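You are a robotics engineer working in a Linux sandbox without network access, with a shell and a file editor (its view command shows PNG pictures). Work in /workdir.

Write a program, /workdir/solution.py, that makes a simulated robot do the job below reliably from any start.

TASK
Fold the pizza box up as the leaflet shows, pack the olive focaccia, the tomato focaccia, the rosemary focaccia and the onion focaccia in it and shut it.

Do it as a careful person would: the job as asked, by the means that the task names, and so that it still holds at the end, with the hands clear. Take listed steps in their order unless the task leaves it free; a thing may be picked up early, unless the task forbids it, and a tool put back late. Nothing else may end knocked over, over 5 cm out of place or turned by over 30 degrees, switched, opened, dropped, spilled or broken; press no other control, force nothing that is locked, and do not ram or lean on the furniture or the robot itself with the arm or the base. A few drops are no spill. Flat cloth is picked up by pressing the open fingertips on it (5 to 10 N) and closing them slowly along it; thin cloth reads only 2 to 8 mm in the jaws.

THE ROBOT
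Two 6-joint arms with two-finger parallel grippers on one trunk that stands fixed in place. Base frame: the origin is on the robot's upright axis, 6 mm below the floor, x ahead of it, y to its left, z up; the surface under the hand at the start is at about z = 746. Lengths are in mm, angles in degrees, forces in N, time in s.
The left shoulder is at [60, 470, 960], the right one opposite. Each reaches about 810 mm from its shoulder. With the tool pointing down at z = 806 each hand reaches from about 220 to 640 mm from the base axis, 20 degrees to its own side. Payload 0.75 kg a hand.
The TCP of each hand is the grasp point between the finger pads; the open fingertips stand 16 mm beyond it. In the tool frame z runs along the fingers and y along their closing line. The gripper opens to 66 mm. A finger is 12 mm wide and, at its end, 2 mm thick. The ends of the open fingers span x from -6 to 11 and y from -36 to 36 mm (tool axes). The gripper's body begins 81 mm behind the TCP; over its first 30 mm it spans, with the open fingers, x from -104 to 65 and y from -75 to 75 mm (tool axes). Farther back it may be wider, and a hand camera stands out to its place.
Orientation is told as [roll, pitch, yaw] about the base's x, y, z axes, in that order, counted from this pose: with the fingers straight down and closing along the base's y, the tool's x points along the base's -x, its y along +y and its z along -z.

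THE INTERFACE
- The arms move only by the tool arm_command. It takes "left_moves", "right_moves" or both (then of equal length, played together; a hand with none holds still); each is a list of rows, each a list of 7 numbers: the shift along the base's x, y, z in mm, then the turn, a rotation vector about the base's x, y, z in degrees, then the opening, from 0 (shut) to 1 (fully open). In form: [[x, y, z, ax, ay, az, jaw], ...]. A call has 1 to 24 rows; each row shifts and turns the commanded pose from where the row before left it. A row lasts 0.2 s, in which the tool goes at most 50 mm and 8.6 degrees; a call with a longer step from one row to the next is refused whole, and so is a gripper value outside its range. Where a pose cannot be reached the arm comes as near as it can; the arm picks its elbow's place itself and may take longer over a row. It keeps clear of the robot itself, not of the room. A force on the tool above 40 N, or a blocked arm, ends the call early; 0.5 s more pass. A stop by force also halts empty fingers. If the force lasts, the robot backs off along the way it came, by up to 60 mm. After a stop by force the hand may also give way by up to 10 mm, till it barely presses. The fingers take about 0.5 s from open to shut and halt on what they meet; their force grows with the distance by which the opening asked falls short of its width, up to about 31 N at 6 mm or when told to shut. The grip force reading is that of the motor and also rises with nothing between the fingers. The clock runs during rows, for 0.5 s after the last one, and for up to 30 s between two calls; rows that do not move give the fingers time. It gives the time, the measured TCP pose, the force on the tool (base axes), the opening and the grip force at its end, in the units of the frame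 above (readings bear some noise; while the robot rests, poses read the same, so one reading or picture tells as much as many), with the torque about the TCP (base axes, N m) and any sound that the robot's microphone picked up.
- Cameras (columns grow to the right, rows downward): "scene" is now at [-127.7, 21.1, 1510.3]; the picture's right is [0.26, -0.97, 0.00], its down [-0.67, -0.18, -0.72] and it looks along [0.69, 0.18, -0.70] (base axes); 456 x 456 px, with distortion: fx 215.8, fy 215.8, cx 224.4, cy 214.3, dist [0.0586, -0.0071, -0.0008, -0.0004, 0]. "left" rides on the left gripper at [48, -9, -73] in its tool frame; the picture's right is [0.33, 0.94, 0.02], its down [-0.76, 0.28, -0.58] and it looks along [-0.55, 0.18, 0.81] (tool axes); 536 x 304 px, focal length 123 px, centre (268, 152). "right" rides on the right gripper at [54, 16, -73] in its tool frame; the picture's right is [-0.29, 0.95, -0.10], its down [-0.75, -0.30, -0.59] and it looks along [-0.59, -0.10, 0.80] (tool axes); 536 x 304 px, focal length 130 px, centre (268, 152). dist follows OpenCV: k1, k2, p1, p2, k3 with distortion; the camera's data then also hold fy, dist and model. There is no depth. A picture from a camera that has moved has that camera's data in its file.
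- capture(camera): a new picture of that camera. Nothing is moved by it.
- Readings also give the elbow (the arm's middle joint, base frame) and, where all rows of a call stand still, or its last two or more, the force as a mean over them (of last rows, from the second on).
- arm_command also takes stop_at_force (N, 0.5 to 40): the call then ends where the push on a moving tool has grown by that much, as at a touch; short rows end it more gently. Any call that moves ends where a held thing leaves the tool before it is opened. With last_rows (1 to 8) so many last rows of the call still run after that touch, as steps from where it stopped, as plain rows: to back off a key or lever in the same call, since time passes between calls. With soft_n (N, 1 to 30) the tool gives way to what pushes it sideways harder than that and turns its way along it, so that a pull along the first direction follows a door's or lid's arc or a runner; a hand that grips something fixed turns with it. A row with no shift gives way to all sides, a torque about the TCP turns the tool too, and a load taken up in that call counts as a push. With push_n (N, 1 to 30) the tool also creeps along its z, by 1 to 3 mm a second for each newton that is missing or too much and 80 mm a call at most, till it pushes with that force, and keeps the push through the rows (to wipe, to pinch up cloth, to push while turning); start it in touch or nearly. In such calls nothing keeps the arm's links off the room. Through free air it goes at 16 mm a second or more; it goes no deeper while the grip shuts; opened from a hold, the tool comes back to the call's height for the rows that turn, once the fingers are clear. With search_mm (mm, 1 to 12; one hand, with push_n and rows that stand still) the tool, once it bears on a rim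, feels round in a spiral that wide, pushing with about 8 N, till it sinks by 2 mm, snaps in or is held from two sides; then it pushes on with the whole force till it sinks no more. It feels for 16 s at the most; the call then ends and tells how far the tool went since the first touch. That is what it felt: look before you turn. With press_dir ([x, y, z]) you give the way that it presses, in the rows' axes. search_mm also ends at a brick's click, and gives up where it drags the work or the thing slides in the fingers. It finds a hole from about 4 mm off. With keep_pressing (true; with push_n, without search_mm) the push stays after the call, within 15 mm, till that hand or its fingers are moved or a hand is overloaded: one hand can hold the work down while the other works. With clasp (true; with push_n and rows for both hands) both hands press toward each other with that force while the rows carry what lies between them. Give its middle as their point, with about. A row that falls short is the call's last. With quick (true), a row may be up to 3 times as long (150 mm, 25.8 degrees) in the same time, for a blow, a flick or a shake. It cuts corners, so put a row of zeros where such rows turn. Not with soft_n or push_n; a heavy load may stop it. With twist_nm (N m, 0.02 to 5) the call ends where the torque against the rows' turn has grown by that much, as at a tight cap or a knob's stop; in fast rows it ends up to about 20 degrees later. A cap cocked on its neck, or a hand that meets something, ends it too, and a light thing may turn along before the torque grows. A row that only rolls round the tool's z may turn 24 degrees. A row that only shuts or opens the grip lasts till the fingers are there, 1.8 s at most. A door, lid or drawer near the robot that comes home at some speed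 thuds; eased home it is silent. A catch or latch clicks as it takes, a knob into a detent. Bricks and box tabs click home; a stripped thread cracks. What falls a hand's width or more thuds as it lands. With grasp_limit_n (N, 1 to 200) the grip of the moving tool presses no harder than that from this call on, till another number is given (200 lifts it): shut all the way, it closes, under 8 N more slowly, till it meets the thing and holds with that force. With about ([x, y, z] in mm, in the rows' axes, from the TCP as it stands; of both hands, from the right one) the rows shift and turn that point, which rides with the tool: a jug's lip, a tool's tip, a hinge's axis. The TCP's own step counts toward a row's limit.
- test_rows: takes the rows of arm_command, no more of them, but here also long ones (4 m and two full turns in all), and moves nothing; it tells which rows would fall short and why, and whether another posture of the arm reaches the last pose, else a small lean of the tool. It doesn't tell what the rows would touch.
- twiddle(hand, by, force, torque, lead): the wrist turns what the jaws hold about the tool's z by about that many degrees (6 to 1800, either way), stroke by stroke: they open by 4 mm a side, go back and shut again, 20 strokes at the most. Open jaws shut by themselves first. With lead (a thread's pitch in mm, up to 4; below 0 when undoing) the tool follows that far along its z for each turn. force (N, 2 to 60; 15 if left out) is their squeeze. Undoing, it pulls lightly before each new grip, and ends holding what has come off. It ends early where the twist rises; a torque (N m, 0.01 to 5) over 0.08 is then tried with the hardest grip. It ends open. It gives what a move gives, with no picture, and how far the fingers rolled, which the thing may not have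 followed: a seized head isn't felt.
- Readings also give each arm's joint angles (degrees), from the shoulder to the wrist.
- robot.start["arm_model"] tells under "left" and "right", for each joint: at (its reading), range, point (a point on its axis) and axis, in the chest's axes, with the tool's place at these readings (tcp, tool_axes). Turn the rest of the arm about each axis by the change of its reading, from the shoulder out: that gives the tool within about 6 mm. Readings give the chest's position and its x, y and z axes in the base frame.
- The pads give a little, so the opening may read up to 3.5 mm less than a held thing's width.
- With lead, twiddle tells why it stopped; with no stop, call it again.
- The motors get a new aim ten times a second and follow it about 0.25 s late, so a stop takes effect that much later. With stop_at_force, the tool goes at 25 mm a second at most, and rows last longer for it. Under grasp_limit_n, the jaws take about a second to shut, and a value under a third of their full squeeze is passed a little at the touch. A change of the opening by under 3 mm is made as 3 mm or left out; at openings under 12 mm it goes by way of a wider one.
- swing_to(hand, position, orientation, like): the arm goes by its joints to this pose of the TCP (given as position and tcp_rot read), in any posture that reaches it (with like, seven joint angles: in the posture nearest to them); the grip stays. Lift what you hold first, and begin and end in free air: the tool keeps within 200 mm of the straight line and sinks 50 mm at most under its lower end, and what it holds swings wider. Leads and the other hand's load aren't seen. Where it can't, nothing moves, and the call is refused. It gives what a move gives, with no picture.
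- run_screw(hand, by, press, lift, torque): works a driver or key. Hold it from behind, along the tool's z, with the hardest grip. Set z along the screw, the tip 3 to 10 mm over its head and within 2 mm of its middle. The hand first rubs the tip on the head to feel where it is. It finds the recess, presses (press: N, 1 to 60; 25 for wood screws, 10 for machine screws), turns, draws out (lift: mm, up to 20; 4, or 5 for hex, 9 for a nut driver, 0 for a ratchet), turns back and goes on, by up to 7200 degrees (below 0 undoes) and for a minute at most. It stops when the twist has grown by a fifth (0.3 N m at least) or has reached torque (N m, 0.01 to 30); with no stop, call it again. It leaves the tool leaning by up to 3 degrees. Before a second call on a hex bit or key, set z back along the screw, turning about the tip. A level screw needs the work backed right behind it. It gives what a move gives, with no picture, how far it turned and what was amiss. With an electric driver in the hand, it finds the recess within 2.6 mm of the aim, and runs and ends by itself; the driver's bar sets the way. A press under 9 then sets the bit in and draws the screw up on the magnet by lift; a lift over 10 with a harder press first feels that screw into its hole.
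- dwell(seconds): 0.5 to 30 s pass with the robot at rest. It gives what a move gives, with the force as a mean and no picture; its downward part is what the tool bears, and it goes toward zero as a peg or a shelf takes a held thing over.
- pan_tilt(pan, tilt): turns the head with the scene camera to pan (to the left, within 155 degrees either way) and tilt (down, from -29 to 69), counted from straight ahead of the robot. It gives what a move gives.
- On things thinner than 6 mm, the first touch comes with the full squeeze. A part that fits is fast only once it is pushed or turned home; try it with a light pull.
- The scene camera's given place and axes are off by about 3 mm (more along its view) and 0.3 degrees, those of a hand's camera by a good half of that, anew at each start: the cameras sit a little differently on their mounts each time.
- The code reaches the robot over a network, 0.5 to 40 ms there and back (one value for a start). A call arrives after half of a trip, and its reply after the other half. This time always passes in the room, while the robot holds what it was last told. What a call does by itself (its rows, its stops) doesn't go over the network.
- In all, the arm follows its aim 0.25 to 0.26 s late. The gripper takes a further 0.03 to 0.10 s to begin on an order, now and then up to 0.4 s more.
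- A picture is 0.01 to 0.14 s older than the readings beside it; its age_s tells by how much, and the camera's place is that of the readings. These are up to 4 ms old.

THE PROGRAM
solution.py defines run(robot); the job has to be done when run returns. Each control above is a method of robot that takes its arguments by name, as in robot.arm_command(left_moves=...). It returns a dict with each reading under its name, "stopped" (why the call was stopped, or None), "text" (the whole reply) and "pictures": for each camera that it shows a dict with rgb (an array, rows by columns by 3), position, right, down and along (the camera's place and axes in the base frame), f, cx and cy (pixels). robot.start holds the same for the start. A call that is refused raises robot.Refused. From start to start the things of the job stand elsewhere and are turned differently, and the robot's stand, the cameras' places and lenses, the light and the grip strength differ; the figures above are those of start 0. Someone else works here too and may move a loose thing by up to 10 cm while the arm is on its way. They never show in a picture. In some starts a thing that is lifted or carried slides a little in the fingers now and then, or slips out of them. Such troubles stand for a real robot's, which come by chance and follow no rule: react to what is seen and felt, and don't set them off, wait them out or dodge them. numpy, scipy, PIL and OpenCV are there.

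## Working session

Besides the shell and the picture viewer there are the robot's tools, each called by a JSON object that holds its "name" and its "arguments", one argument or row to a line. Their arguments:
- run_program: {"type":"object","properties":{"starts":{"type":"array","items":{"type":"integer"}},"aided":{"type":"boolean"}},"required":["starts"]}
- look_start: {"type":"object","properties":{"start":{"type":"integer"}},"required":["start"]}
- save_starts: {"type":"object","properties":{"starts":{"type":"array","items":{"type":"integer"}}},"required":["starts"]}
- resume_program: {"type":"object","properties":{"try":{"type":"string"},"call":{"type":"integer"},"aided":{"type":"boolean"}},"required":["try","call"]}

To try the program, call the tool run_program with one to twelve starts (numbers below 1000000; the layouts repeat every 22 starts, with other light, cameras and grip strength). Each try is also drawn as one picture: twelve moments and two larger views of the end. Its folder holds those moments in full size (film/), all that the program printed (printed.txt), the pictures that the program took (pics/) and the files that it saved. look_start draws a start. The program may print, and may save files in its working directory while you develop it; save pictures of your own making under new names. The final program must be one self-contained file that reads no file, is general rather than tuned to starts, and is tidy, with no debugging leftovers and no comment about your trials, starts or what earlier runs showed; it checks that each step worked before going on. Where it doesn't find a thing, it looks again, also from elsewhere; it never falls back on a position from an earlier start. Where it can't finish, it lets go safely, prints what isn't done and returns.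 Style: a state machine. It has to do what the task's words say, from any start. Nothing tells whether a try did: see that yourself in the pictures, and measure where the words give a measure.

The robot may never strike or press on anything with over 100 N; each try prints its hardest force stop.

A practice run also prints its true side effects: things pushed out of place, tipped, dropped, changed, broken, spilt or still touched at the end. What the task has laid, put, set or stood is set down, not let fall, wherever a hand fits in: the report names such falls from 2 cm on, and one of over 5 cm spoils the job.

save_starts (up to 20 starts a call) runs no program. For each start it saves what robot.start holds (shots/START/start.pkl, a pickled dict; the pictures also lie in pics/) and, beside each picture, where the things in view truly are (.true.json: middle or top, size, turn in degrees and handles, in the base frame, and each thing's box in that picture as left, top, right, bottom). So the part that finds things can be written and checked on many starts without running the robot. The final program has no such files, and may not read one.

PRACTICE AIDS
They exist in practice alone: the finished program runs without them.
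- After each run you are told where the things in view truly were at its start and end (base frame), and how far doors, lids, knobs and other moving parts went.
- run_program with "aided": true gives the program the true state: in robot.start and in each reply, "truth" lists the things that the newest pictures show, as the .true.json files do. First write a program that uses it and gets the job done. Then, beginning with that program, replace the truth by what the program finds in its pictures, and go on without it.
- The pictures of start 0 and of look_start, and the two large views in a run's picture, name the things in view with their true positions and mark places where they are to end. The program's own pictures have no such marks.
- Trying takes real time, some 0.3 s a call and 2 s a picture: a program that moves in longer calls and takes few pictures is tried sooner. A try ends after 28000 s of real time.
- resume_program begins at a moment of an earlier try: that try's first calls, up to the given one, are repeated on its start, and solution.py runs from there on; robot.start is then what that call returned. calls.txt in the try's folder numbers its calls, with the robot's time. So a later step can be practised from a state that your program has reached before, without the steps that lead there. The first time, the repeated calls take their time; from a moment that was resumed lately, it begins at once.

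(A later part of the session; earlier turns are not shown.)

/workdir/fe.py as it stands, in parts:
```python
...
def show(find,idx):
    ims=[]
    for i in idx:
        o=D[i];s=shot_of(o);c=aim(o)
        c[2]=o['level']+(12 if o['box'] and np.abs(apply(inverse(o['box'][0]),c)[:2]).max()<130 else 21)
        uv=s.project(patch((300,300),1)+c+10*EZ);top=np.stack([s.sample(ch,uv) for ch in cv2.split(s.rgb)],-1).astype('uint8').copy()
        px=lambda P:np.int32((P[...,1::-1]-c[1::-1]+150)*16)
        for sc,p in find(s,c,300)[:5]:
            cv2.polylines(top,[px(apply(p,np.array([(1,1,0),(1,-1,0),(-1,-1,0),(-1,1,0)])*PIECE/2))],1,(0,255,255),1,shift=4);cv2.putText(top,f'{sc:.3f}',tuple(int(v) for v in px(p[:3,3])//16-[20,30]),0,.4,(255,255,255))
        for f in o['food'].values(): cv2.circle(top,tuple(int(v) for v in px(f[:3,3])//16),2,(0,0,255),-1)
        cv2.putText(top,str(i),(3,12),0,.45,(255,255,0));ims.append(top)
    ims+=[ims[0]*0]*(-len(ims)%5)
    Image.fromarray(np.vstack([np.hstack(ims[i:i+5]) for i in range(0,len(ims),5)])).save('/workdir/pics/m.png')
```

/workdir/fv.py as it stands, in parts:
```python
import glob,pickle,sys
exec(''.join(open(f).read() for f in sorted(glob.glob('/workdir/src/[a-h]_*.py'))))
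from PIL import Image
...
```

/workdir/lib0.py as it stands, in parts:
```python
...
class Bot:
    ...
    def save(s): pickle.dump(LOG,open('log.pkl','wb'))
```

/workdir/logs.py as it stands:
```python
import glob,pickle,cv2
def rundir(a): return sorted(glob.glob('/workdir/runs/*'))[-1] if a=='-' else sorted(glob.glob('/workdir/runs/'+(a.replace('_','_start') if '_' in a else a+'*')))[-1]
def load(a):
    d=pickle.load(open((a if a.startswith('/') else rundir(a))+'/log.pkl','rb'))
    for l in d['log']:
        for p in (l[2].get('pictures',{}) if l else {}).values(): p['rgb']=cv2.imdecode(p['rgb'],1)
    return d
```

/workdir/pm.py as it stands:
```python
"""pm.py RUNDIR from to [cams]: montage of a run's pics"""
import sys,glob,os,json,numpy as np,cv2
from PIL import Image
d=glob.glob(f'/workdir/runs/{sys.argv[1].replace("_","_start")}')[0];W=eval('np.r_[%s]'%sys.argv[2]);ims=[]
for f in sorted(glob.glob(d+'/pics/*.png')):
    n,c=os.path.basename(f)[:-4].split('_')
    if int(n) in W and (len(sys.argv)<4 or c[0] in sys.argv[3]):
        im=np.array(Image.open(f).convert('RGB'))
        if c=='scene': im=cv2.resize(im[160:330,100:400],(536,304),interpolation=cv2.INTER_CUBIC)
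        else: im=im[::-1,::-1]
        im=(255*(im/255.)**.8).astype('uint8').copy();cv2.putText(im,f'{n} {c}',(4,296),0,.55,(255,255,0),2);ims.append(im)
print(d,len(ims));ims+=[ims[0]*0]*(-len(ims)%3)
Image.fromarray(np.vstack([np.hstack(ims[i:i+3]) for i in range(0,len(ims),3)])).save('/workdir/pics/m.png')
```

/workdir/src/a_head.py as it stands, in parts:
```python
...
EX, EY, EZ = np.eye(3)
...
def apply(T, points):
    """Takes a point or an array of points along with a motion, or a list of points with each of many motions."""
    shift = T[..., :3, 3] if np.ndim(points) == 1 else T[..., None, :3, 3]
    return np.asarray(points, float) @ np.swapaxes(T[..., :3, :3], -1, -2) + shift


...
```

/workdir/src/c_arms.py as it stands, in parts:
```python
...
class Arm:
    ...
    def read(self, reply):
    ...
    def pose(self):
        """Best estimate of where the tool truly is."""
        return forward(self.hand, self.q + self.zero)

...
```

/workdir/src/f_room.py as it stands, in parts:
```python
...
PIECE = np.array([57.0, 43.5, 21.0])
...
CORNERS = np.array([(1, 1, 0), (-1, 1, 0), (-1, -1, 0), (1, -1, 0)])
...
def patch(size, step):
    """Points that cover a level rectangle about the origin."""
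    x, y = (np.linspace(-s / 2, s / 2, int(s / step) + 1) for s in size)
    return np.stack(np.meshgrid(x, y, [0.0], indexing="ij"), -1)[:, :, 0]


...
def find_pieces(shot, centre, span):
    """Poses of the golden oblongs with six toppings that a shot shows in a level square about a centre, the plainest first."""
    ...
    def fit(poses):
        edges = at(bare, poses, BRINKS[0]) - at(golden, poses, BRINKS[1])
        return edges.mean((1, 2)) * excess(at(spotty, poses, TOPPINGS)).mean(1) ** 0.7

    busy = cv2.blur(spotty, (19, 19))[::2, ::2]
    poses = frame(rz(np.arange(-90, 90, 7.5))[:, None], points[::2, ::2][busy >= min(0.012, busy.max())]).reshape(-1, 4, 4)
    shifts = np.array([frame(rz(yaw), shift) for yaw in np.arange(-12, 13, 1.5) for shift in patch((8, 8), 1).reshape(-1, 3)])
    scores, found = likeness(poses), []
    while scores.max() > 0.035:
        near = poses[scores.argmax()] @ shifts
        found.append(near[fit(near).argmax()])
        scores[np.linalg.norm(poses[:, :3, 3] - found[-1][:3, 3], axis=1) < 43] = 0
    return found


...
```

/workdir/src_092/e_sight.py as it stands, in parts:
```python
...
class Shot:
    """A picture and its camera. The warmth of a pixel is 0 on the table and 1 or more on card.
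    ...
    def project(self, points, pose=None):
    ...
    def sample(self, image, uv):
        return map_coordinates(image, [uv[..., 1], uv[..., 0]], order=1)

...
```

```bash
cd /workdir; cat src/d_box.py; sed -n 75,240p src/e_sight.py; cat lk.py
```

```text
# ---------------------------------------------------------------- the box

CARD = 3.0
ENDS = {"far": 1, "near": -1}


def symmetric(half):
    return half + [(-x, y) for x, y in half[::-1]]


def cutting_plan():
    """Each panel of the flat blank: its parent, a point on its crease, its way out from there, its outline."""
    plan = {
        "base": (None, (0, 0), (0, 1), symmetric([(101.5, -81.5), (101.5, 81.5)])),
        "front": ("base", (0, -81.5), (0, -1), symmetric([(100.5, -129.6), (100.5, -81.5)])),
        "top": ("front", (0, -129.6), (0, -1), symmetric([(99.5, -136.4), (99.5, -129.6)])),
        "inner": ("top", (0, -136.4), (0, -1),
                  symmetric([(36, -181.7), (39, -184.8), (73, -184.8), (76, -181.7), (98, -181.7), (99, -136.4)])),
        "back": ("base", (0, 81.5), (0, 1), symmetric([(100.5, 81.5), (100.5, 129.7)])),
        "lid": ("back", (0, 129.7), (0, 1), symmetric([(97, 129.7), (97, 282.5)])),
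        "flap": ("lid", (0, 282.5), (0, 1), symmetric([(95, 282.5), (79.3, 322.5)])),
    }
    for end, s in ENDS.items():
        for name, parent, crease, out, outline in (
                ("side", "base", (101.5, 0), (1, 0), [(101.5, -78), (149.8, -78), (149.8, 78), (101.5, 78)]),
                ("front ear", end + " side", (125, -78.1), (0, -1),
                 [(103, -137), (138.5, -137), (148.3, -118), (148.3, -78.1), (103, -78.1)]),
                ("back ear", end + " side", (125, 78.1), (0, 1),
                 [(103.5, 78.1), (147, 78.1), (147, 114), (136.5, 132.2), (103.5, 132.2)]),
                ("wing", "lid", (97, 206), (1, 0),
                 [(97, 135.5), (104.5, 135.5), (127, 161), (135.5, 179), (135.5, 262.5), (97, 276)])):
            plan[f"{end} {name}"] = (parent, (s * crease[0], crease[1]), (s * out[0], out[1]),
                                     [(s * x, y) for x, y in outline[::s]])
    return {name: Panel(parent, np.array([*crease, 0.0]), np.array([*out, 0.0]), np.c_[outline, np.zeros(len(outline))])
            for name, (parent, crease, out, outline) in plan.items()}


Panel = collections.namedtuple("Panel", "parent crease out outline")
PANELS = cutting_plan()
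CREASES, OUTS = (np.array([panel[k] for panel in PANELS.values()]) for k in (1, 2))


def rim_points():
    """Points along the panels' outlines: their panel numbers, places in the flat blank and ways out."""
    found = []
    for number, panel in enumerate(PANELS.values()):
        corners = panel.outline
        winding = np.sign(np.cross(corners, np.roll(corners, -1, 0))[:, 2].sum())
        for a, b in zip(corners, np.roll(corners, -1, 0)):
            length = np.linalg.norm(b - a)
            found += [(number, a + along * unit(b - a), winding * np.cross(unit(b - a), EZ))
                      for along in np.linspace(3.5, length - 3.5, int(length / 6))]
    return map(np.array, zip(*found))


def panel_chart():
    chart = np.full((700, 700), -1, np.int16)
    for number, panel in enumerate(PANELS.values()):
        cv2.fillPoly(chart, [np.int32(np.rint(panel.outline[:, :2] + 350))], number)
    return chart


RIM_PANEL, RIM, RIM_OUT = rim_points()
PANEL_CHART = panel_chart()


def panel_at(points):
    """Numbers of the panels at points of the flat blank, -1 off it."""
    column, row = np.clip(np.rint(points[:, :2] + 350), 0, 699).astype(int).T
    return PANEL_CHART[row, column]


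def carry(places, panels, points):
    """Takes points of the flat blank along with their panels."""
    return np.einsum("nij,nj->ni", places[panels, :3, :3], points) + places[panels, :3, 3]


@functools.lru_cache(4096)
def hinge(name, angle):
    panel = PANELS[name]
    return about(turn(angle * np.cross(panel.out, EZ)), panel.crease)


class Box:
    """Where the box is and how far each crease is folded. Its y points to the lid."""

    def __init__(self, pose, angle=None):
        self.pose = pose
        self.angle = dict(dict.fromkeys(PANELS, 0.0), **(angle or {}))

    def folded(self, angles):
        return Box(self.pose, dict(self.angle, **angles))

    def places(self):
        """For each panel, the motion that takes it from the flat blank to where it is."""
        places = {None: self.pose}
        for name, panel in PANELS.items():
            places[name] = places[panel.parent] @ hinge(name, float(self.angle[name]))
        del places[None]
        return places

    def place(self, name):
        return self.places()[name]

    def springy(self):
        """The panels that may have given way since they were folded."""
        if self.angle["inner"] < 60:
            return [name for name in ("far side", "near side", "front", "top") if self.angle[name] > 5]
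        return ["back", "lid"] * bool(self.angle["back"] > 5)

    def yaw(self):
        return atan2d(*self.pose[1::-1, 0])

    def way(self, vector):
        return self.pose[:3, :3] @ np.asarray(vector, float)

    def balls(self):
        """Balls along the rims of the panels."""
        points = carry(np.array(list(self.places().values())), RIM_PANEL[::2], RIM[::2])
        return np.c_[points, np.full(len(points), CARD / 2)]


    def cardness(self):
        """1 on card, -1 on the table and 0 on dark or grey things."""
        return np.clip(2.5 * self.warmth - 1.25, self.hidden - 1, 1) * self.lit * (1 - self.pale)

    def from_above(self, image, height):
        """The image laid out on the level plane at a height, cell by cell of GRID."""
        return self.sample(image, self.project(GRID + height * EZ))

    def cover(self, box):
        """The pixels that the box covers."""
        mask = np.zeros(self.red.shape, np.float32)
        for name, T in box.places().items():
            for face in (-CARD / 2, CARD / 2):
                cv2.fillPoly(mask, [np.int32(16 * self.project(apply(T, PANELS[name].outline + face * EZ)))], 1.0, shift=4)
        return mask

    def rims(self, box):
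        """The points of the box's rims that are in sight: their panels, flat places, pixels and outward normals."""
        T, eye = np.array(list(box.places().values())), self.pose[:3, 3]
        uv, ahead, beyond, above = (self.project(carry(T, RIM_PANEL, RIM + step))
                                    for step in (0, np.cross(EZ, RIM_OUT), RIM_OUT, EZ))
        normal = unit((ahead - uv)[:, ::-1] * [1, -1])
        normal *= np.sign(((beyond - uv) * normal).sum(1, keepdims=True))
        flat = RIM + CARD / 2 * np.sign(((above - uv) * normal).sum(1, keepdims=True)) * EZ
        points = carry(T, RIM_PANEL, flat)
        uv = self.project(points)
        seen = self.inside(uv) & ((points - eye) @ self.pose[:3, 2] > 25) & (self.sample(self.hidden, uv) < 0.5)
        for number, back in enumerate(map(inverse, T)):
            a, b = apply(back, eye), apply(back, points)
            crossing = a + (b - a) * a[2] / (a[2] - b[:, 2:] + 1e-9)
            seen &= ~((np.sign(a[2]) * b[:, 2] < -2) & (panel_at(crossing) == number))
        return RIM_PANEL[seen], flat[seen], uv[seen], normal[seen]

    def outer_rims(self, box):
        rims, cover = self.rims(box), self.cover(box)
        outer = sum(self.sample(cover, rims[2] + d * rims[3]) for d in (2.2, 3.5)) < 0.3
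        return [part[outer] for part in rims]

    def contrasts(self, box):
        """Along the outline of a box, 1 where card lies within and the table without, and 0 where both look alike."""
        _, _, uv, normal = self.outer_rims(box)
        return (self.sample(self.cardness, uv - 1.8 * normal) - self.sample(self.cardness, uv + 1.8 * normal)) / 2

    def evidence(self, box):
        """How strongly the picture speaks for a box: by edges under its rims, and by card under its panels."""
        panel, flat, uv, normal = self.rims(box)
        across = np.log(self.sample(self.red, uv[:, None] + np.arange(-3, 4)[:, None] * normal[:, None]) + 8)
        slope = np.abs(across[:, 2:] - across[:, :-2])
        edge = (slope[:, 1:4].mean(1) + slope[:, 2] - slope[:, 0] - slope[:, 4]) / (slope.max(1) + 0.08)
        edge = edge * (self.sample(self.cardness, uv - 1.5 * normal) >= 0) - 0.15
        off_crease = ((flat - CREASES[panel]) * OUTS[panel]).sum(1) > 1
        pixel_size = apart(box.pose, self.pose) / self.focal[0]
        return edge[off_crease].sum() + 0.025 * pixel_size * (self.cover(box) * self.cardness).sum()

    def outline(self, box, window):
        """Finds the edges between card and table within a window of pixels round the box's expected outline."""
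        panel, flat, uv, normal = self.outer_rims(box)
        steps = np.arange(-window - 2.5, window + 2.6, 0.25)
        red, warmth, lit = (self.sample(image, uv[:, None] + steps[:, None] * normal[:, None])
                            for image in (self.red, self.warmth, self.lit))
        change = np.clip(warmth[:, :-20] - warmth[:, 20:] - 0.3, 0, 0.3) * (warmth[:, 20:] < 0.55) * (lit[:, :-20] * lit[:, 20:] > 0.9)
        strength = change * (np.abs(red[:, 8:-12] - red[:, 12:-8]) + 12 * (warmth[:, 8:-12] - warmth[:, 12:-8]))
        found = strength.max(1, initial=0) > 1.5
        target = uv + steps[10:-10][strength.argmax(1)][:, None] * normal
        return panel[found], flat[found], target[found], normal[found]


def adjust(model, spread, shots, windows):
    """Fits the parameters of a model, which gives a box and camera poses, to the edges in the shots.

    The parameters start at 0 and are expected within their spread. Also returns the edge points matched in each shot."""
    x = np.zeros(len(spread))
    for window in windows:
        box, poses = model(x)
        for shot, pose in zip(shots, poses):
            shot.pose = pose
        edges = [shot.outline(box, window / (2 if shot.camera == "scene" else 1)) for shot in shots]

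        def misses(x):
            box, poses = model(x)
            T = np.array(list(box.places().values()))
            return [((shot.project(carry(T, panel, flat), pose) - target) * normal).sum(1)
                    for shot, pose, (panel, flat, target, normal) in zip(shots, poses, edges)]

        miss = np.concatenate(misses(x))
        slope = np.array([np.concatenate(misses(x + 0.01 * d)) - miss for d in np.diag(spread)]).T / 0.01
        step = np.zeros(len(x))
        for scale in np.geomspace(window, window / 6, 6):
            weight = 0.8 / (1 + ((miss + slope @ step) / scale) ** 2) ** 2 / max(1, window / 4)
            step = -np.linalg.solve(slope.T @ (weight[:, None] * slope) + np.eye(len(x)), slope.T @ (weight * miss) + x / spread)
        x = x + step * spread
    for shot, pose in zip(shots, model(x)[1]):
        shot.pose = pose
    return x, misses(x)


def search_table(shot, box, yaws, radius):
    """The place within a radius where a box of this shape best explains a shot, and how well, up to 1."""
    level = box.pose[2, 3]
    cardness, half, found = shot.from_above(shot.cardness, level), 100, []
    padded, near = np.pad(cardness, half), np.linalg.norm((GRID - box.pose[:3, 3])[..., :2], axis=-1) < radius
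    for yaw in yaws:
        i, j = cell_of(box.pose[:3, 3])
        shadow = shot.from_above(shot.cover(Box(frame(rz(yaw), GRID[i, j] + level * EZ), box.angle)), level)
        shadow = np.pad(shadow, half)[i:i + 2 * half + 1, j:j + 2 * half + 1]
        ring = cv2.dilate(shadow, np.ones((11, 11))) - shadow
        score = near * cv2.matchTemplate(padded, shadow / shadow.sum() - ring / ring.sum(), cv2.TM_CCORR) / 2
        found.append((score.max(), frame(rz(yaw), GRID.reshape(-1, 3)[score.argmax()] + level * EZ)))
    score, pose = max(found, key=lambda f: f[0])
    return Box(pose, box.angle), score


def fit_outline(box, shots, windows, loose):
    """Fits the place of a box and the angles of its loose panels to its outline in the shots."""
    eyes = [shot.pose for shot in shots]

    def model(x):
        moved = Box(box.pose @ frame(rz(x[2]), [*x[:2], 0]), box.angle)
        return (moved.folded({name: box.angle[name] + change for name, change in zip(loose, x[3:])}),
                [eye @ nudged(error) for eye, error in zip(eyes, x[3 + len(loose):].reshape(-1, 6))])

    doubts = [np.repeat([2.5, 0.03] if shot.camera == "scene" else [1.2, 0.3], 3) for shot in shots]
    spread = np.concatenate([[12, 12, 5], [1.5 if name == "lid" else 3 for name in loose], *doubts])
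    return model(adjust(model, spread, shots, windows)[0])[0]


def likeliest(box, shots, options, expected, trust):
    """The box folded by the one of several sets of angles that the shots and what is expected speak for."""
    def odds(angles):
        surprise = sum(min(trust, ((angle - expected.angle[name]) / 4) ** 2) for name, angle in angles.items())
        return sum(shot.evidence(box.folded(angles)) for shot in shots) - surprise

    return box.folded(max(options, key=odds))


def measure(expected, shots, doubtful, trust):
    """The box that some shots show, and how well it matches them, up to 1. The last shot is the scene camera's.

    Doubtful panels may be at any angle; for each, one is given that is likely if the expected one is wrong."""
    eyes, found = [shot.pose for shot in shots], []
    for box in (expected, search_table(shots[-1], expected, expected.yaw() + np.arange(-32, 33, 4), 130)[0]):
        if found and np.abs(box.balls() - found[0][0].balls()).max() < 14:
            break
        for shot, eye in zip(shots, eyes):
            shot.pose = eye
        for windows in ((14, 8), (8, 4))[:1 + bool(doubtful)]:
            box = fit_outline(box, shots, windows, ())
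            between = [{name: s * a + (1 - s) * box.angle[name] for name, a in doubtful.items()} for s in np.linspace(0, 1, 8)]
            box = likeliest(box, shots, between, expected, trust) if len(doubtful) > 1 else box
            for name in doubtful:
                box = likeliest(box, shots, [{name: a} for a in range(0, 115, 3)], expected, trust)
        box = fit_outline(box, shots, (8, 4, 2), box.springy())
        for name in box.springy():
            if "side" in name:
                box = likeliest(box, shots, [{name: box.angle[name] + a} for a in range(-14, 15, 2)], box, 5)
        found.append((box, np.concatenate([[0]] + [shot.contrasts(box) for shot in shots]).mean()))
    return max(found, key=lambda option: option[1])
import sys,logs,re,numpy as np
for r in sys.argv[1:]:
    E=[];bad=[]
    for l in open(logs.rundir(r)+'/detail.txt'):
        m=re.match(r'#(\d+) (look|glance) m(\S+) e\[(\S+) (\S+)\](\S+)(.*)',l)
        if m:
            v=[float(m[i]) for i in (3,4,5,6)]
            if m[2]=='look': E.append(v)
            if (m[2]=='look' and (v[0]<.5 or np.hypot(*v[1:3])>4 or abs(v[3])>1.5 or m[7].strip())) or (v[0]>.43 and np.hypot(*v[1:3])>10): bad.append(l.strip().replace(' look','').replace('m0','m'))
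    E=np.abs(E);print(r,len(E),'m',np.percentile(E[:,0],[0,50]).round(2),'xy90',np.percentile(E[:,1:],90,axis=0).round(1),'; '.join(bad))
```

```bash
cd /workdir; python3 - <<'E'
import glob,pickle,numpy as np
np.set_printoptions(precision=0,suppress=True)
for f in sorted(glob.glob('runs/*_start*/log.pkl')):
    if int(f[5:8])<82: continue
    L=pickle.load(open(f,'rb'))['log']
    for i,l in enumerate(L):
        if l and l[2].get('stopped') and i+3<len(L):
            s=l[2]['stopped'];o='left' if 'right hand' in s else 'right'
            print(f[5:-8],i+1,s[14:60],np.array(L[i-1][3][o+'_force']),np.array(L[i+3][3][o+'_force']))
E
python3 pm.py 101_113 "725:730,742:746" r
```

```text
082_start22 169  5 (left hand): the force on the tool passed i [-4. -8. 33.] [-1. -2.  0.]
082_start22 533  2 (right hand): the held thing left the tool; [-1.  2. 19.] [ 4. -1.  1.]
082_start22 534  hand): the held thing left the tool; the comm [-1.  1.  4.] [2. 1. 0.]
082_start22 702  3 (left hand): the held thing left the tool;  [ 0. -2. 10.] [-1. -2.  9.]
082_start23 482  4 (left hand): the held thing left the tool;  [3. 3. 5.] [-2. -5. 12.]
082_start29 125  3 (left hand): the force on the tool passed i [ 3.  7. 20.] [-0. -2.  2.]
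082_start29 185  5 (left hand): the force on the tool passed i [ 2.  3. 25.] [-2. -3. -0.]
083_start44 366  2 (right hand): the held thing left the tool; [-1.  2. 20.] [-4.  6. 30.]
083_start44 544  3 (left hand): the held thing left the tool;  [-0. -2. 10.] [3. 5. 8.]
083_start44 545 hand): the held thing left the tool; the comma [-0.  2.  4.] [3. 4. 8.]
083_start47 597  4 (left hand): the held thing left the tool;  [-2. -1. 12.] [-0. -1. 13.]
083_start47 601  3 (left hand): the held thing left the tool;  [-0. -1. 13.] [-1. -0. 15.]
083_start49 450  2 (right hand): the held thing left the tool; [-0.  0. 19.] [ 2. -1. 20.]
083_start49 593  4 (left hand): the held thing left the tool;  [ 1. -2. 10.] [3. 7. 2.]
083_start51 356  2 (right hand): the held thing left the tool; [-1.  0. 19.] [ 1. -1. 21.]
083_start51 515  4 (left hand): the held thing left the tool;  [2. 0. 0.] [-2. -4.  8.]
083_start51 519  3 (left hand): the held thing left the tool;  [-2. -4.  8.] [ 1. -1.  3.]
083_start59 456  1 (right hand): the held thing left the tool; [-0.  3. 18.] [ 1.  0. 18.]
083_start59 639  4 (left hand): the held thing left the tool;  [ 1. -2. 10.] [-2. -2. 10.]
083_start59 643  3 (left hand): the held thing left the tool;  [-2. -2. 10.] [ 3.  2. 12.]
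084_start28 411  2 (right hand): the held thing left the tool; [-0. -0. 20.] [-3.  4. 27.]
084_start28 555  3 (left hand): the held thing left the tool;  [ 0. -0.  8.] [2. 2. 5.]
084_start31 313  2 (right hand): the held thing left the tool; [ 3. -1. 14.] [-0.  5. 23.]
084_start36 363  2 (right hand): the held thing left the tool; [ 0. -3. 15.] [-5.  6. 26.]
084_start36 367  3 (right hand): the held thing left the tool; [-5.  6. 26.] [-2.  4. 26.]
084_start36 503  4 (left hand): the held thing left the tool;  [ 2. -1.  0.] [-0. -1.  7.]
084_start36 547  9 (right hand): the held thing left the tool; [ 2. -2.  1.] [0. 0. 2.]
084_start36 633  7 (right hand): the held thing left the tool; [ 2. -1.  1.] [-0.  1.  1.]
084_start43 475  3 (left hand): the held thing left the tool;  [-1. -2.  4.] [4. 6. 3.]
084_start43 477 hand): the held thing left the tool; the comma [ 0. -1.  1.] [3. 6. 3.]
084_start43 546  6 (right hand): the held thing left the tool; [ 1. -3.  1.] [ 1. -1.  2.]
085_start30 363  2 (right hand): the held thing left the tool; [ 2.  0. 15.] [-4.  9. 31.]
085_start30 501  3 (left hand): the held thing left the tool;  [1. 0. 7.] [5. 3. 6.]
085_start33 493  4 (left hand): the held thing left the tool;  [ 0. -0.  8.] [4. 4. 3.]
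085_start66 549  4 (right hand): the held thing left the tool; [-1.  2. 20.] [-0.  4. 25.]
085_start66 554  2 (right hand): the held thing left the tool; [-1.  5. 29.] [-0.  3. 22.]
085_start66 559  2 (right hand): the held thing left the tool; [ 0.  3. 24.] [-3.  5. 23.]
085_start66 730  3 (left hand): the held thing left the tool;  [ 0. -0.  7.] [2. 3. 5.]
090_start32 441  2 (right hand): the held thing left the tool; [ 0. -2. 17.] [-4.  7. 28.]
090_start32 637  3 (left hand): the held thing left the tool;  [-1. -0. 10.] [ 4.  6. 11.]
090_start35 336  6 (left hand): the held thing left the tool;  [-0. -2. 20.] [ 2.  1. 18.]
090_start35 347  13 (left hand): the force on the tool passed  [ 2.  3. -0.] [ 2.  3. -1.]
090_start35 473  2 (right hand): the held thing left the tool; [-1.  2. 19.] [-5.  6. 28.]
090_start35 665  4 (left hand): the held thing left the tool;  [2. 1. 1.] [-0. -2.  5.]
090_start40 343  2 (right hand): the held thing left the tool; [ 3.  0. 16.] [-6. 12. 35.]
090_start40 347  2 (right hand): the held thing left the tool; [-6. 12. 35.] [-3.  4. 30.]
090_start40 483  4 (left hand): the held thing left the tool;  [ 1. -0.  9.] [4. 4. 4.]
090_start40 487  3 (left hand): the held thing left the tool;  [4. 4. 4.] [2. 5. 4.]
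090_start41 337  2 (right hand): the held thing left the tool; [-1.  0. 15.] [ 2. -2. 13.]
090_start41 479  4 (left hand): the held thing left the tool;  [-1. -1. 11.] [4. 5. 4.]
090_start45 379  2 (right hand): the held thing left the tool; [-2.  2. 15.] [ 3. -6. 16.]
090_start45 594  4 (left hand): the held thing left the tool;  [ 1. -2.  0.] [-1. -2.  6.]
090_start45 598  3 (left hand): the held thing left the tool;  [-1. -2.  6.] [-0. -0.  1.]
090_start71 77  2 (left hand): the force on the tool passed i [0. 2. 2.] [-0. -2.  1.]
090_start71 417  2 (right hand): the held thing left the tool; [-1. -1. 20.] [ 2. -5. 22.]
090_start71 421  2 (right hand): the held thing left the tool; [ 2. -5. 22.] [ 3. -5. 21.]
101_start110 390  2 (right hand): the held thing left the tool; [-1.  1. 20.] [-5.  4. 35.]
101_start110 397  2 (left hand): the force on the tool passed i [-1. -8.  9.] [2. 2. 1.]
101_start111 386  2 (right hand): the held thing left the tool; [-0. -2. 15.] [-4.  4. 25.]
101_start111 543  4 (left hand): the held thing left the tool;  [0. 0. 9.] [4. 6. 3.]
101_start114 369  2 (right hand): the held thing left the tool; [ 0.  2. 14.] [-3.  5. 23.]
101_start114 373  2 (right hand): the held thing left the tool; [-3.  5. 23.] [-1.  4. 25.]
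101_start114 527  3 (left hand): the held thing left the tool;  [1. 1. 6.] [5. 6. 3.]
101_start114 661  6 (right hand): the held thing left the tool; [ 3. -2.  0.] [ 4. -2.  0.]
101_start118 360  2 (right hand): the held thing left the tool; [-1. -0. 17.] [-2.  1. 21.]
101_start118 364  2 (right hand): the held thing left the tool; [-2.  1. 21.] [ 2. -2. 23.]
101_start118 512  4 (left hand): the held thing left the tool;  [ 1. -1. 10.] [ 2.  1. -1.]
101_start227 523  4 (left hand): the held thing left the tool;  [ 0. -0. 11.] [4. 7. 5.]
101_start227 527  3 (left hand): the held thing left the tool;  [4. 7. 5.] [ 1. -1.  6.]
/workdir/runs/101_start113 1
```

```bash
cd /workdir; cat mkfood2.py; grep -c . /dev/null; for r in runs/101_start1{11,13,14,18} runs/101_start227 runs/090_start*; do echo $r $(grep -o " [nf]s=[0-9]*/[0-9]*" $r/detail.txt | tr -d '\n'); done;  grep -n "look\|glance\|DID\|PUT" runs/101_start110/detail.txt | head -40 | cut -c1-120
```

```text
"""appends the shots of data-gathering runs (100...) to food.pkl -> food2.pkl"""
import logs,glob,pickle,numpy as np,os,sys
out=pickle.load(open('/workdir/food.pkl','rb'));print(len(out))
for d in sorted(sum((glob.glob(f'/workdir/runs/{r}_*') for r in sys.argv[1:]),[])):
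    L=logs.load(d);cal=int(open(d+'/printed.txt').read().split()[0][1:])
    for n,s in L['shots'].items():
        e=L['log'][n-1]
        if n>cal: out.append(dict(run=os.path.basename(d),n=n,pic=e[2]['pictures']['right'],pose=s['pose'],level=s['level'],food={k:v[0] for k,v in s['food'].items()},size={k:v[1]['size'] for k,v in s['food'].items()},box=None))
pickle.dump(out,open('/workdir/food2.pkl','wb'));print(len(out));print(sorted({tuple(s) for o in out for s in o['size'].values()}))
0
runs/101_start111 ns=78/84 ns=67/76 ns=67/76 ns=67/76 ns=69/76 fs=90/83 ns=67/76 ns=77/84 fs=89/83 ns=77/84 ns=76/84
runs/101_start113 ns=79/86 fs=87/80 ns=72/86 ns=80/86 fs=83/75 ns=76/86 ns=77/85
runs/101_start114
runs/101_start118
runs/101_start227 ns=68/74 ns=77/84 ns=75/84 ns=76/84
runs/090_start32 ns=0/7 ns=0/7 ns=80/86 ns=67/75
runs/090_start35 fs=70/82 ns=71/78 fs=83/77
runs/090_start40 ns=79/86 fs=87/78
runs/090_start41 ns=77/83 ns=73/79 fs=83/77
runs/090_start45 ns=79/86 ns=77/86 ns=73/85 ns=78/85 ns=70/77 ns=70/77 ns=70/77 ns=76/84 ns=78/84 ns=78/84 ns=75/84
runs/090_start71 ns=65/72 ns=65/72
2:#56 look m0.68 e[-2 -1]0.1
3:#61 glance m0.61 e[-1 -1]0.1
26:#103 look m0.72 e[-1 -2]-0.2
27:#103 DID 0 fold_side [387 268]y-13 fbe=-1 ffe=-1 fs=81
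28:#109 glance m0.62 e[0 -1]-0.2
30:#119 look m0.75 e[-1 -0]0.2
31:#119 PUT [420 224]-6 [411 232]y-8 fs=81
32:#123 glance m0.70 e[-1 -1]0.3
55:#168 look m0.64 e[1 -2]0.2
56:#168 DID 1 fold_side [413 235]y-8 nbe=-14 nfe=-14 ns=87
57:#174 glance m0.62 e[1 -1]0.2 ns=80/87
59:#185 look m0.51 e[-0 -1]-0.1 ns=76/84
60:#185 PUT [370 238]24 [362 243]y25
61:#189 glance m0.48 e[4 -0]0.4 ns=63/84
65:#215 look m0.54 e[1 -1]-0.2 nfe=93/86
66:#215 DID 2 fold_front_ear [362 243]y25 nfe=86 ns=76
67:#220 glance m0.53 e[-2 -1]0.0 nfe=93/86
69:#234 look m0.57 e[-1 -2]0.1 nfe=93/86
70:#234 PUT [340 210]-24 [333 213]y-23 fs=81
71:#238 glance m0.53 e[-0 0]0.3 nfe=93/86
75:#264 look m0.61 e[-0 -1]0.4 nfe=93/86
76:#264 DID 3 fold_front_ear [333 212]y-23 ffe=85
77:#268 glance m0.52 e[-1 -1]0.2 ns=58/76 nfe=93/86
85:#301 look m0.55 e[1 2]0.6 nfe=93/85
86:#301 DID 4 crease_front [336 217]y-21 back=0 front=35 inner=1 nfe=85 ns=86 top=1
87:#307 glance m0.48 e[2 -1]0.4 nfe=93/85
89:#318 look m0.41 e[-2 1]-0.5 ns=66/86 nfe=93/85
90:#318 PUT [330 168]12 [319 168]y12 front=34
91:#323 glance m0.59 e[-2 3]-0.3 nfe=93/85
99:#347 look m0.45 e[-0 1]-0.7 ns=52/86 nfe=93/85
100:#347 DID 5 hook_inner [313 178]y11 front=11 inner=1 nbe=-11 top=69
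101:#352 glance m0.44 e[-1 -0]-0.0 ns=50/86 nfe=93/85
103:#363 look m0.46 e[-1 1]-0.7 ns=38/86 nfe=93/85
104:#363 PUT [330 168]12 [323 169]y13 fs=81
105:#367 glance m0.53 e[0 1]-0.3 ns=34/86 nfe=93/85
127:#407 glance m0.55 e[-2 1]-0.8 top=9/81 inner=87/98 fs=78/89 ns=15/89 nfe=102/90
128:#416 look m0.51 e[-3 1]-1.3 top=3/81 fs=78/89 ffe=99/90 ns=12/89 nfe=81/90
129:#420 glance m0.52 e[-5 3]-1.4 top=3/81 fs=78/89 ffe=99/90 ns=12/89 nfe=81/90
166:#471 glance m0.52 e[-3 2]-1.1 top=0/92 inner=96/87 fs=81/90 ffe=99/90 nfe=78/90
167:#479 look m0.51 e[-1 -0]-0.8 top=3/92 inner=99/87 fs=81/90 ffe=96/90 ns=6/90
```

```bash
cd /workdir; grep -n "^STEPS" -A22 src/h_plan.py | cut -c1-190; cat > fl.py <<'E'
"""fl.py RUN n1 n2..: top views with detections"""
import glob,sys,logs
exec(''.join(open(f).read() for f in sorted(glob.glob('/workdir/src/[a-h]_*.py'))).replace("found.append(near[fit(near).argmax()])","found.append(near[fit(near).argmax()]);SC.append(scores.max())").replace("> 0.035","> 0.015"))
from PIL import Image
SC=[]
L=logs.load(sys.argv[1]);ims=[]
for n in map(int,sys.argv[2:]):
    o=L['shots'][n];pic=L['log'][n-1][2]['pictures']['right']
    s=Shot('right',pic,None,np.zeros((0,4)),o['level'],[]);s.pose=o['pose']
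    r=s.pose[:3,:3]@np.array([0,-.3,.95]);c=s.pose[:3,3]+r*(o['level']+21-s.pose[2,3])/r[2]
    SC.clear();F=find_pieces(s,c,300)
    uv=s.project(patch((303,303),1)+c+10*EZ);top=np.stack([s.sample(ch,uv) for ch in cv2.split(s.rgb)],-1).astype('uint8').copy()
    px=lambda P:np.int32((P[...,1::-1]-c[1::-1]+151)*16)
    for sc,p in zip(SC,F):
        cv2.polylines(top,[px(apply(p,CORNERS*PIECE/2))],1,(0,255,255),1,shift=4);cv2.putText(top,f'{sc:.3f}',tuple(int(v) for v in px(p[:3,3])//16-[20,35]),0,.4,(255,255,255))
    for f,t in o['food'].values(): cv2.circle(top,tuple(int(v) for v in px(f[:3,3])//16),2,(0,0,255),-1)
    print(n,np.round(SC,3),s.exposure,{k:v[1]['size'] for k,v in o['food'].items()})
    ims.append(np.hstack([pic['rgb'],top]))
ims+=[ims[0]*0]*(-len(ims)%2)
Image.fromarray(np.vstack([np.hstack(ims[i:i+2]) for i in range(0,len(ims),2)])).save('pics/m.png')
E
python3 fl.py 101_113 726 729 743 745
```

```text
12:STEPS = [
13-    *both_ends("raising the {}", "fold_side", "side", 83, 67),
14-    *both_ends("folding in the {}", "fold_front_ear", "front ear", 86, 74)[::-1],
15-    Step("creasing the front wall", "crease_front", None, {"front": 35}, {"front": 26}),
16-    Step("bending up the inner wall", "hook_inner", None, {"front": 12, "top": 66}, {"top": 50}),
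17-    Step("rolling the front wall over", "roll_inner", None,
18-         {"front": 90, "top": 85, "inner": 95, **{f"{end} {part}": 90 for end in ENDS for part in ("side", "front ear")}}, {}),
19-    *both_ends("folding in the {}", "fold_back_ear", "back ear", 95, 85),
20-    Step("raising the back wall", "raise_back", None, {"back": 40}, {"back": 30}),
21-    *both_ends("folding in the {}", "fold_wing", "wing", 99, 80),
22-    Step("folding in the flap", "fold_flap", None, {"flap": 69, "back": 33}, {"flap": 55}),
23-    Step("packing the focaccias", "pack", None, {}, {}),
24-    Step("shutting the lid", "shut_lid", None, {"back": 88, "lid": 92, "flap": 87}, {"lid": 82}),
25-]
26-PLACES = np.array([frame(rz(yaw), [x, y, 0]) for x in range(290, 451, 10) for y in range(0, 281, 14) for yaw in range(-48, 25, 6)])
27-SHIFT_COST = 50.0
28-
29-
30-def pressing(hand, *spots):
31-    """Ways for shut fingers to press on points of the box."""
32-    ways = [attitude(-out * SIDE[hand], lean, -out * SIDE[hand]) for lean, out in ((5, 55), (22, 55), (35, 55), (44, 55), (35, 95), (44, 95))]
33-    return hand, 0.0, [[tip_at(spot, R) for spot in spots] for R in ways]
34-
726 [0.047 0.016] 9.861573 {'ol': [58.0, 44.0, 20.0], 'to': [58.0, 44.0, 20.0], 'ro': [58.0, 44.0, 20.0], 'on': [58.0, 44.0, 20.0]}
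729 [0.092] 10.362158 {'ol': [58.0, 44.0, 20.0], 'to': [58.0, 44.0, 20.0], 'ro': [58.0, 44.0, 20.0], 'on': [58.0, 44.0, 20.0]}
743 [0.049 0.016] 10.16053 {'ol': [58.0, 44.0, 20.0], 'to': [58.0, 44.0, 20.0], 'ro': [58.0, 44.0, 20.0], 'on': [58.0, 44.0, 20.0]}
745 [0.091 0.015] 10.823267 {'ol': [58.0, 44.0, 20.0], 'to': [58.0, 44.0, 20.0], 'ro': [58.0, 44.0, 20.0], 'on': [58.0, 44.0, 20.0]}
```

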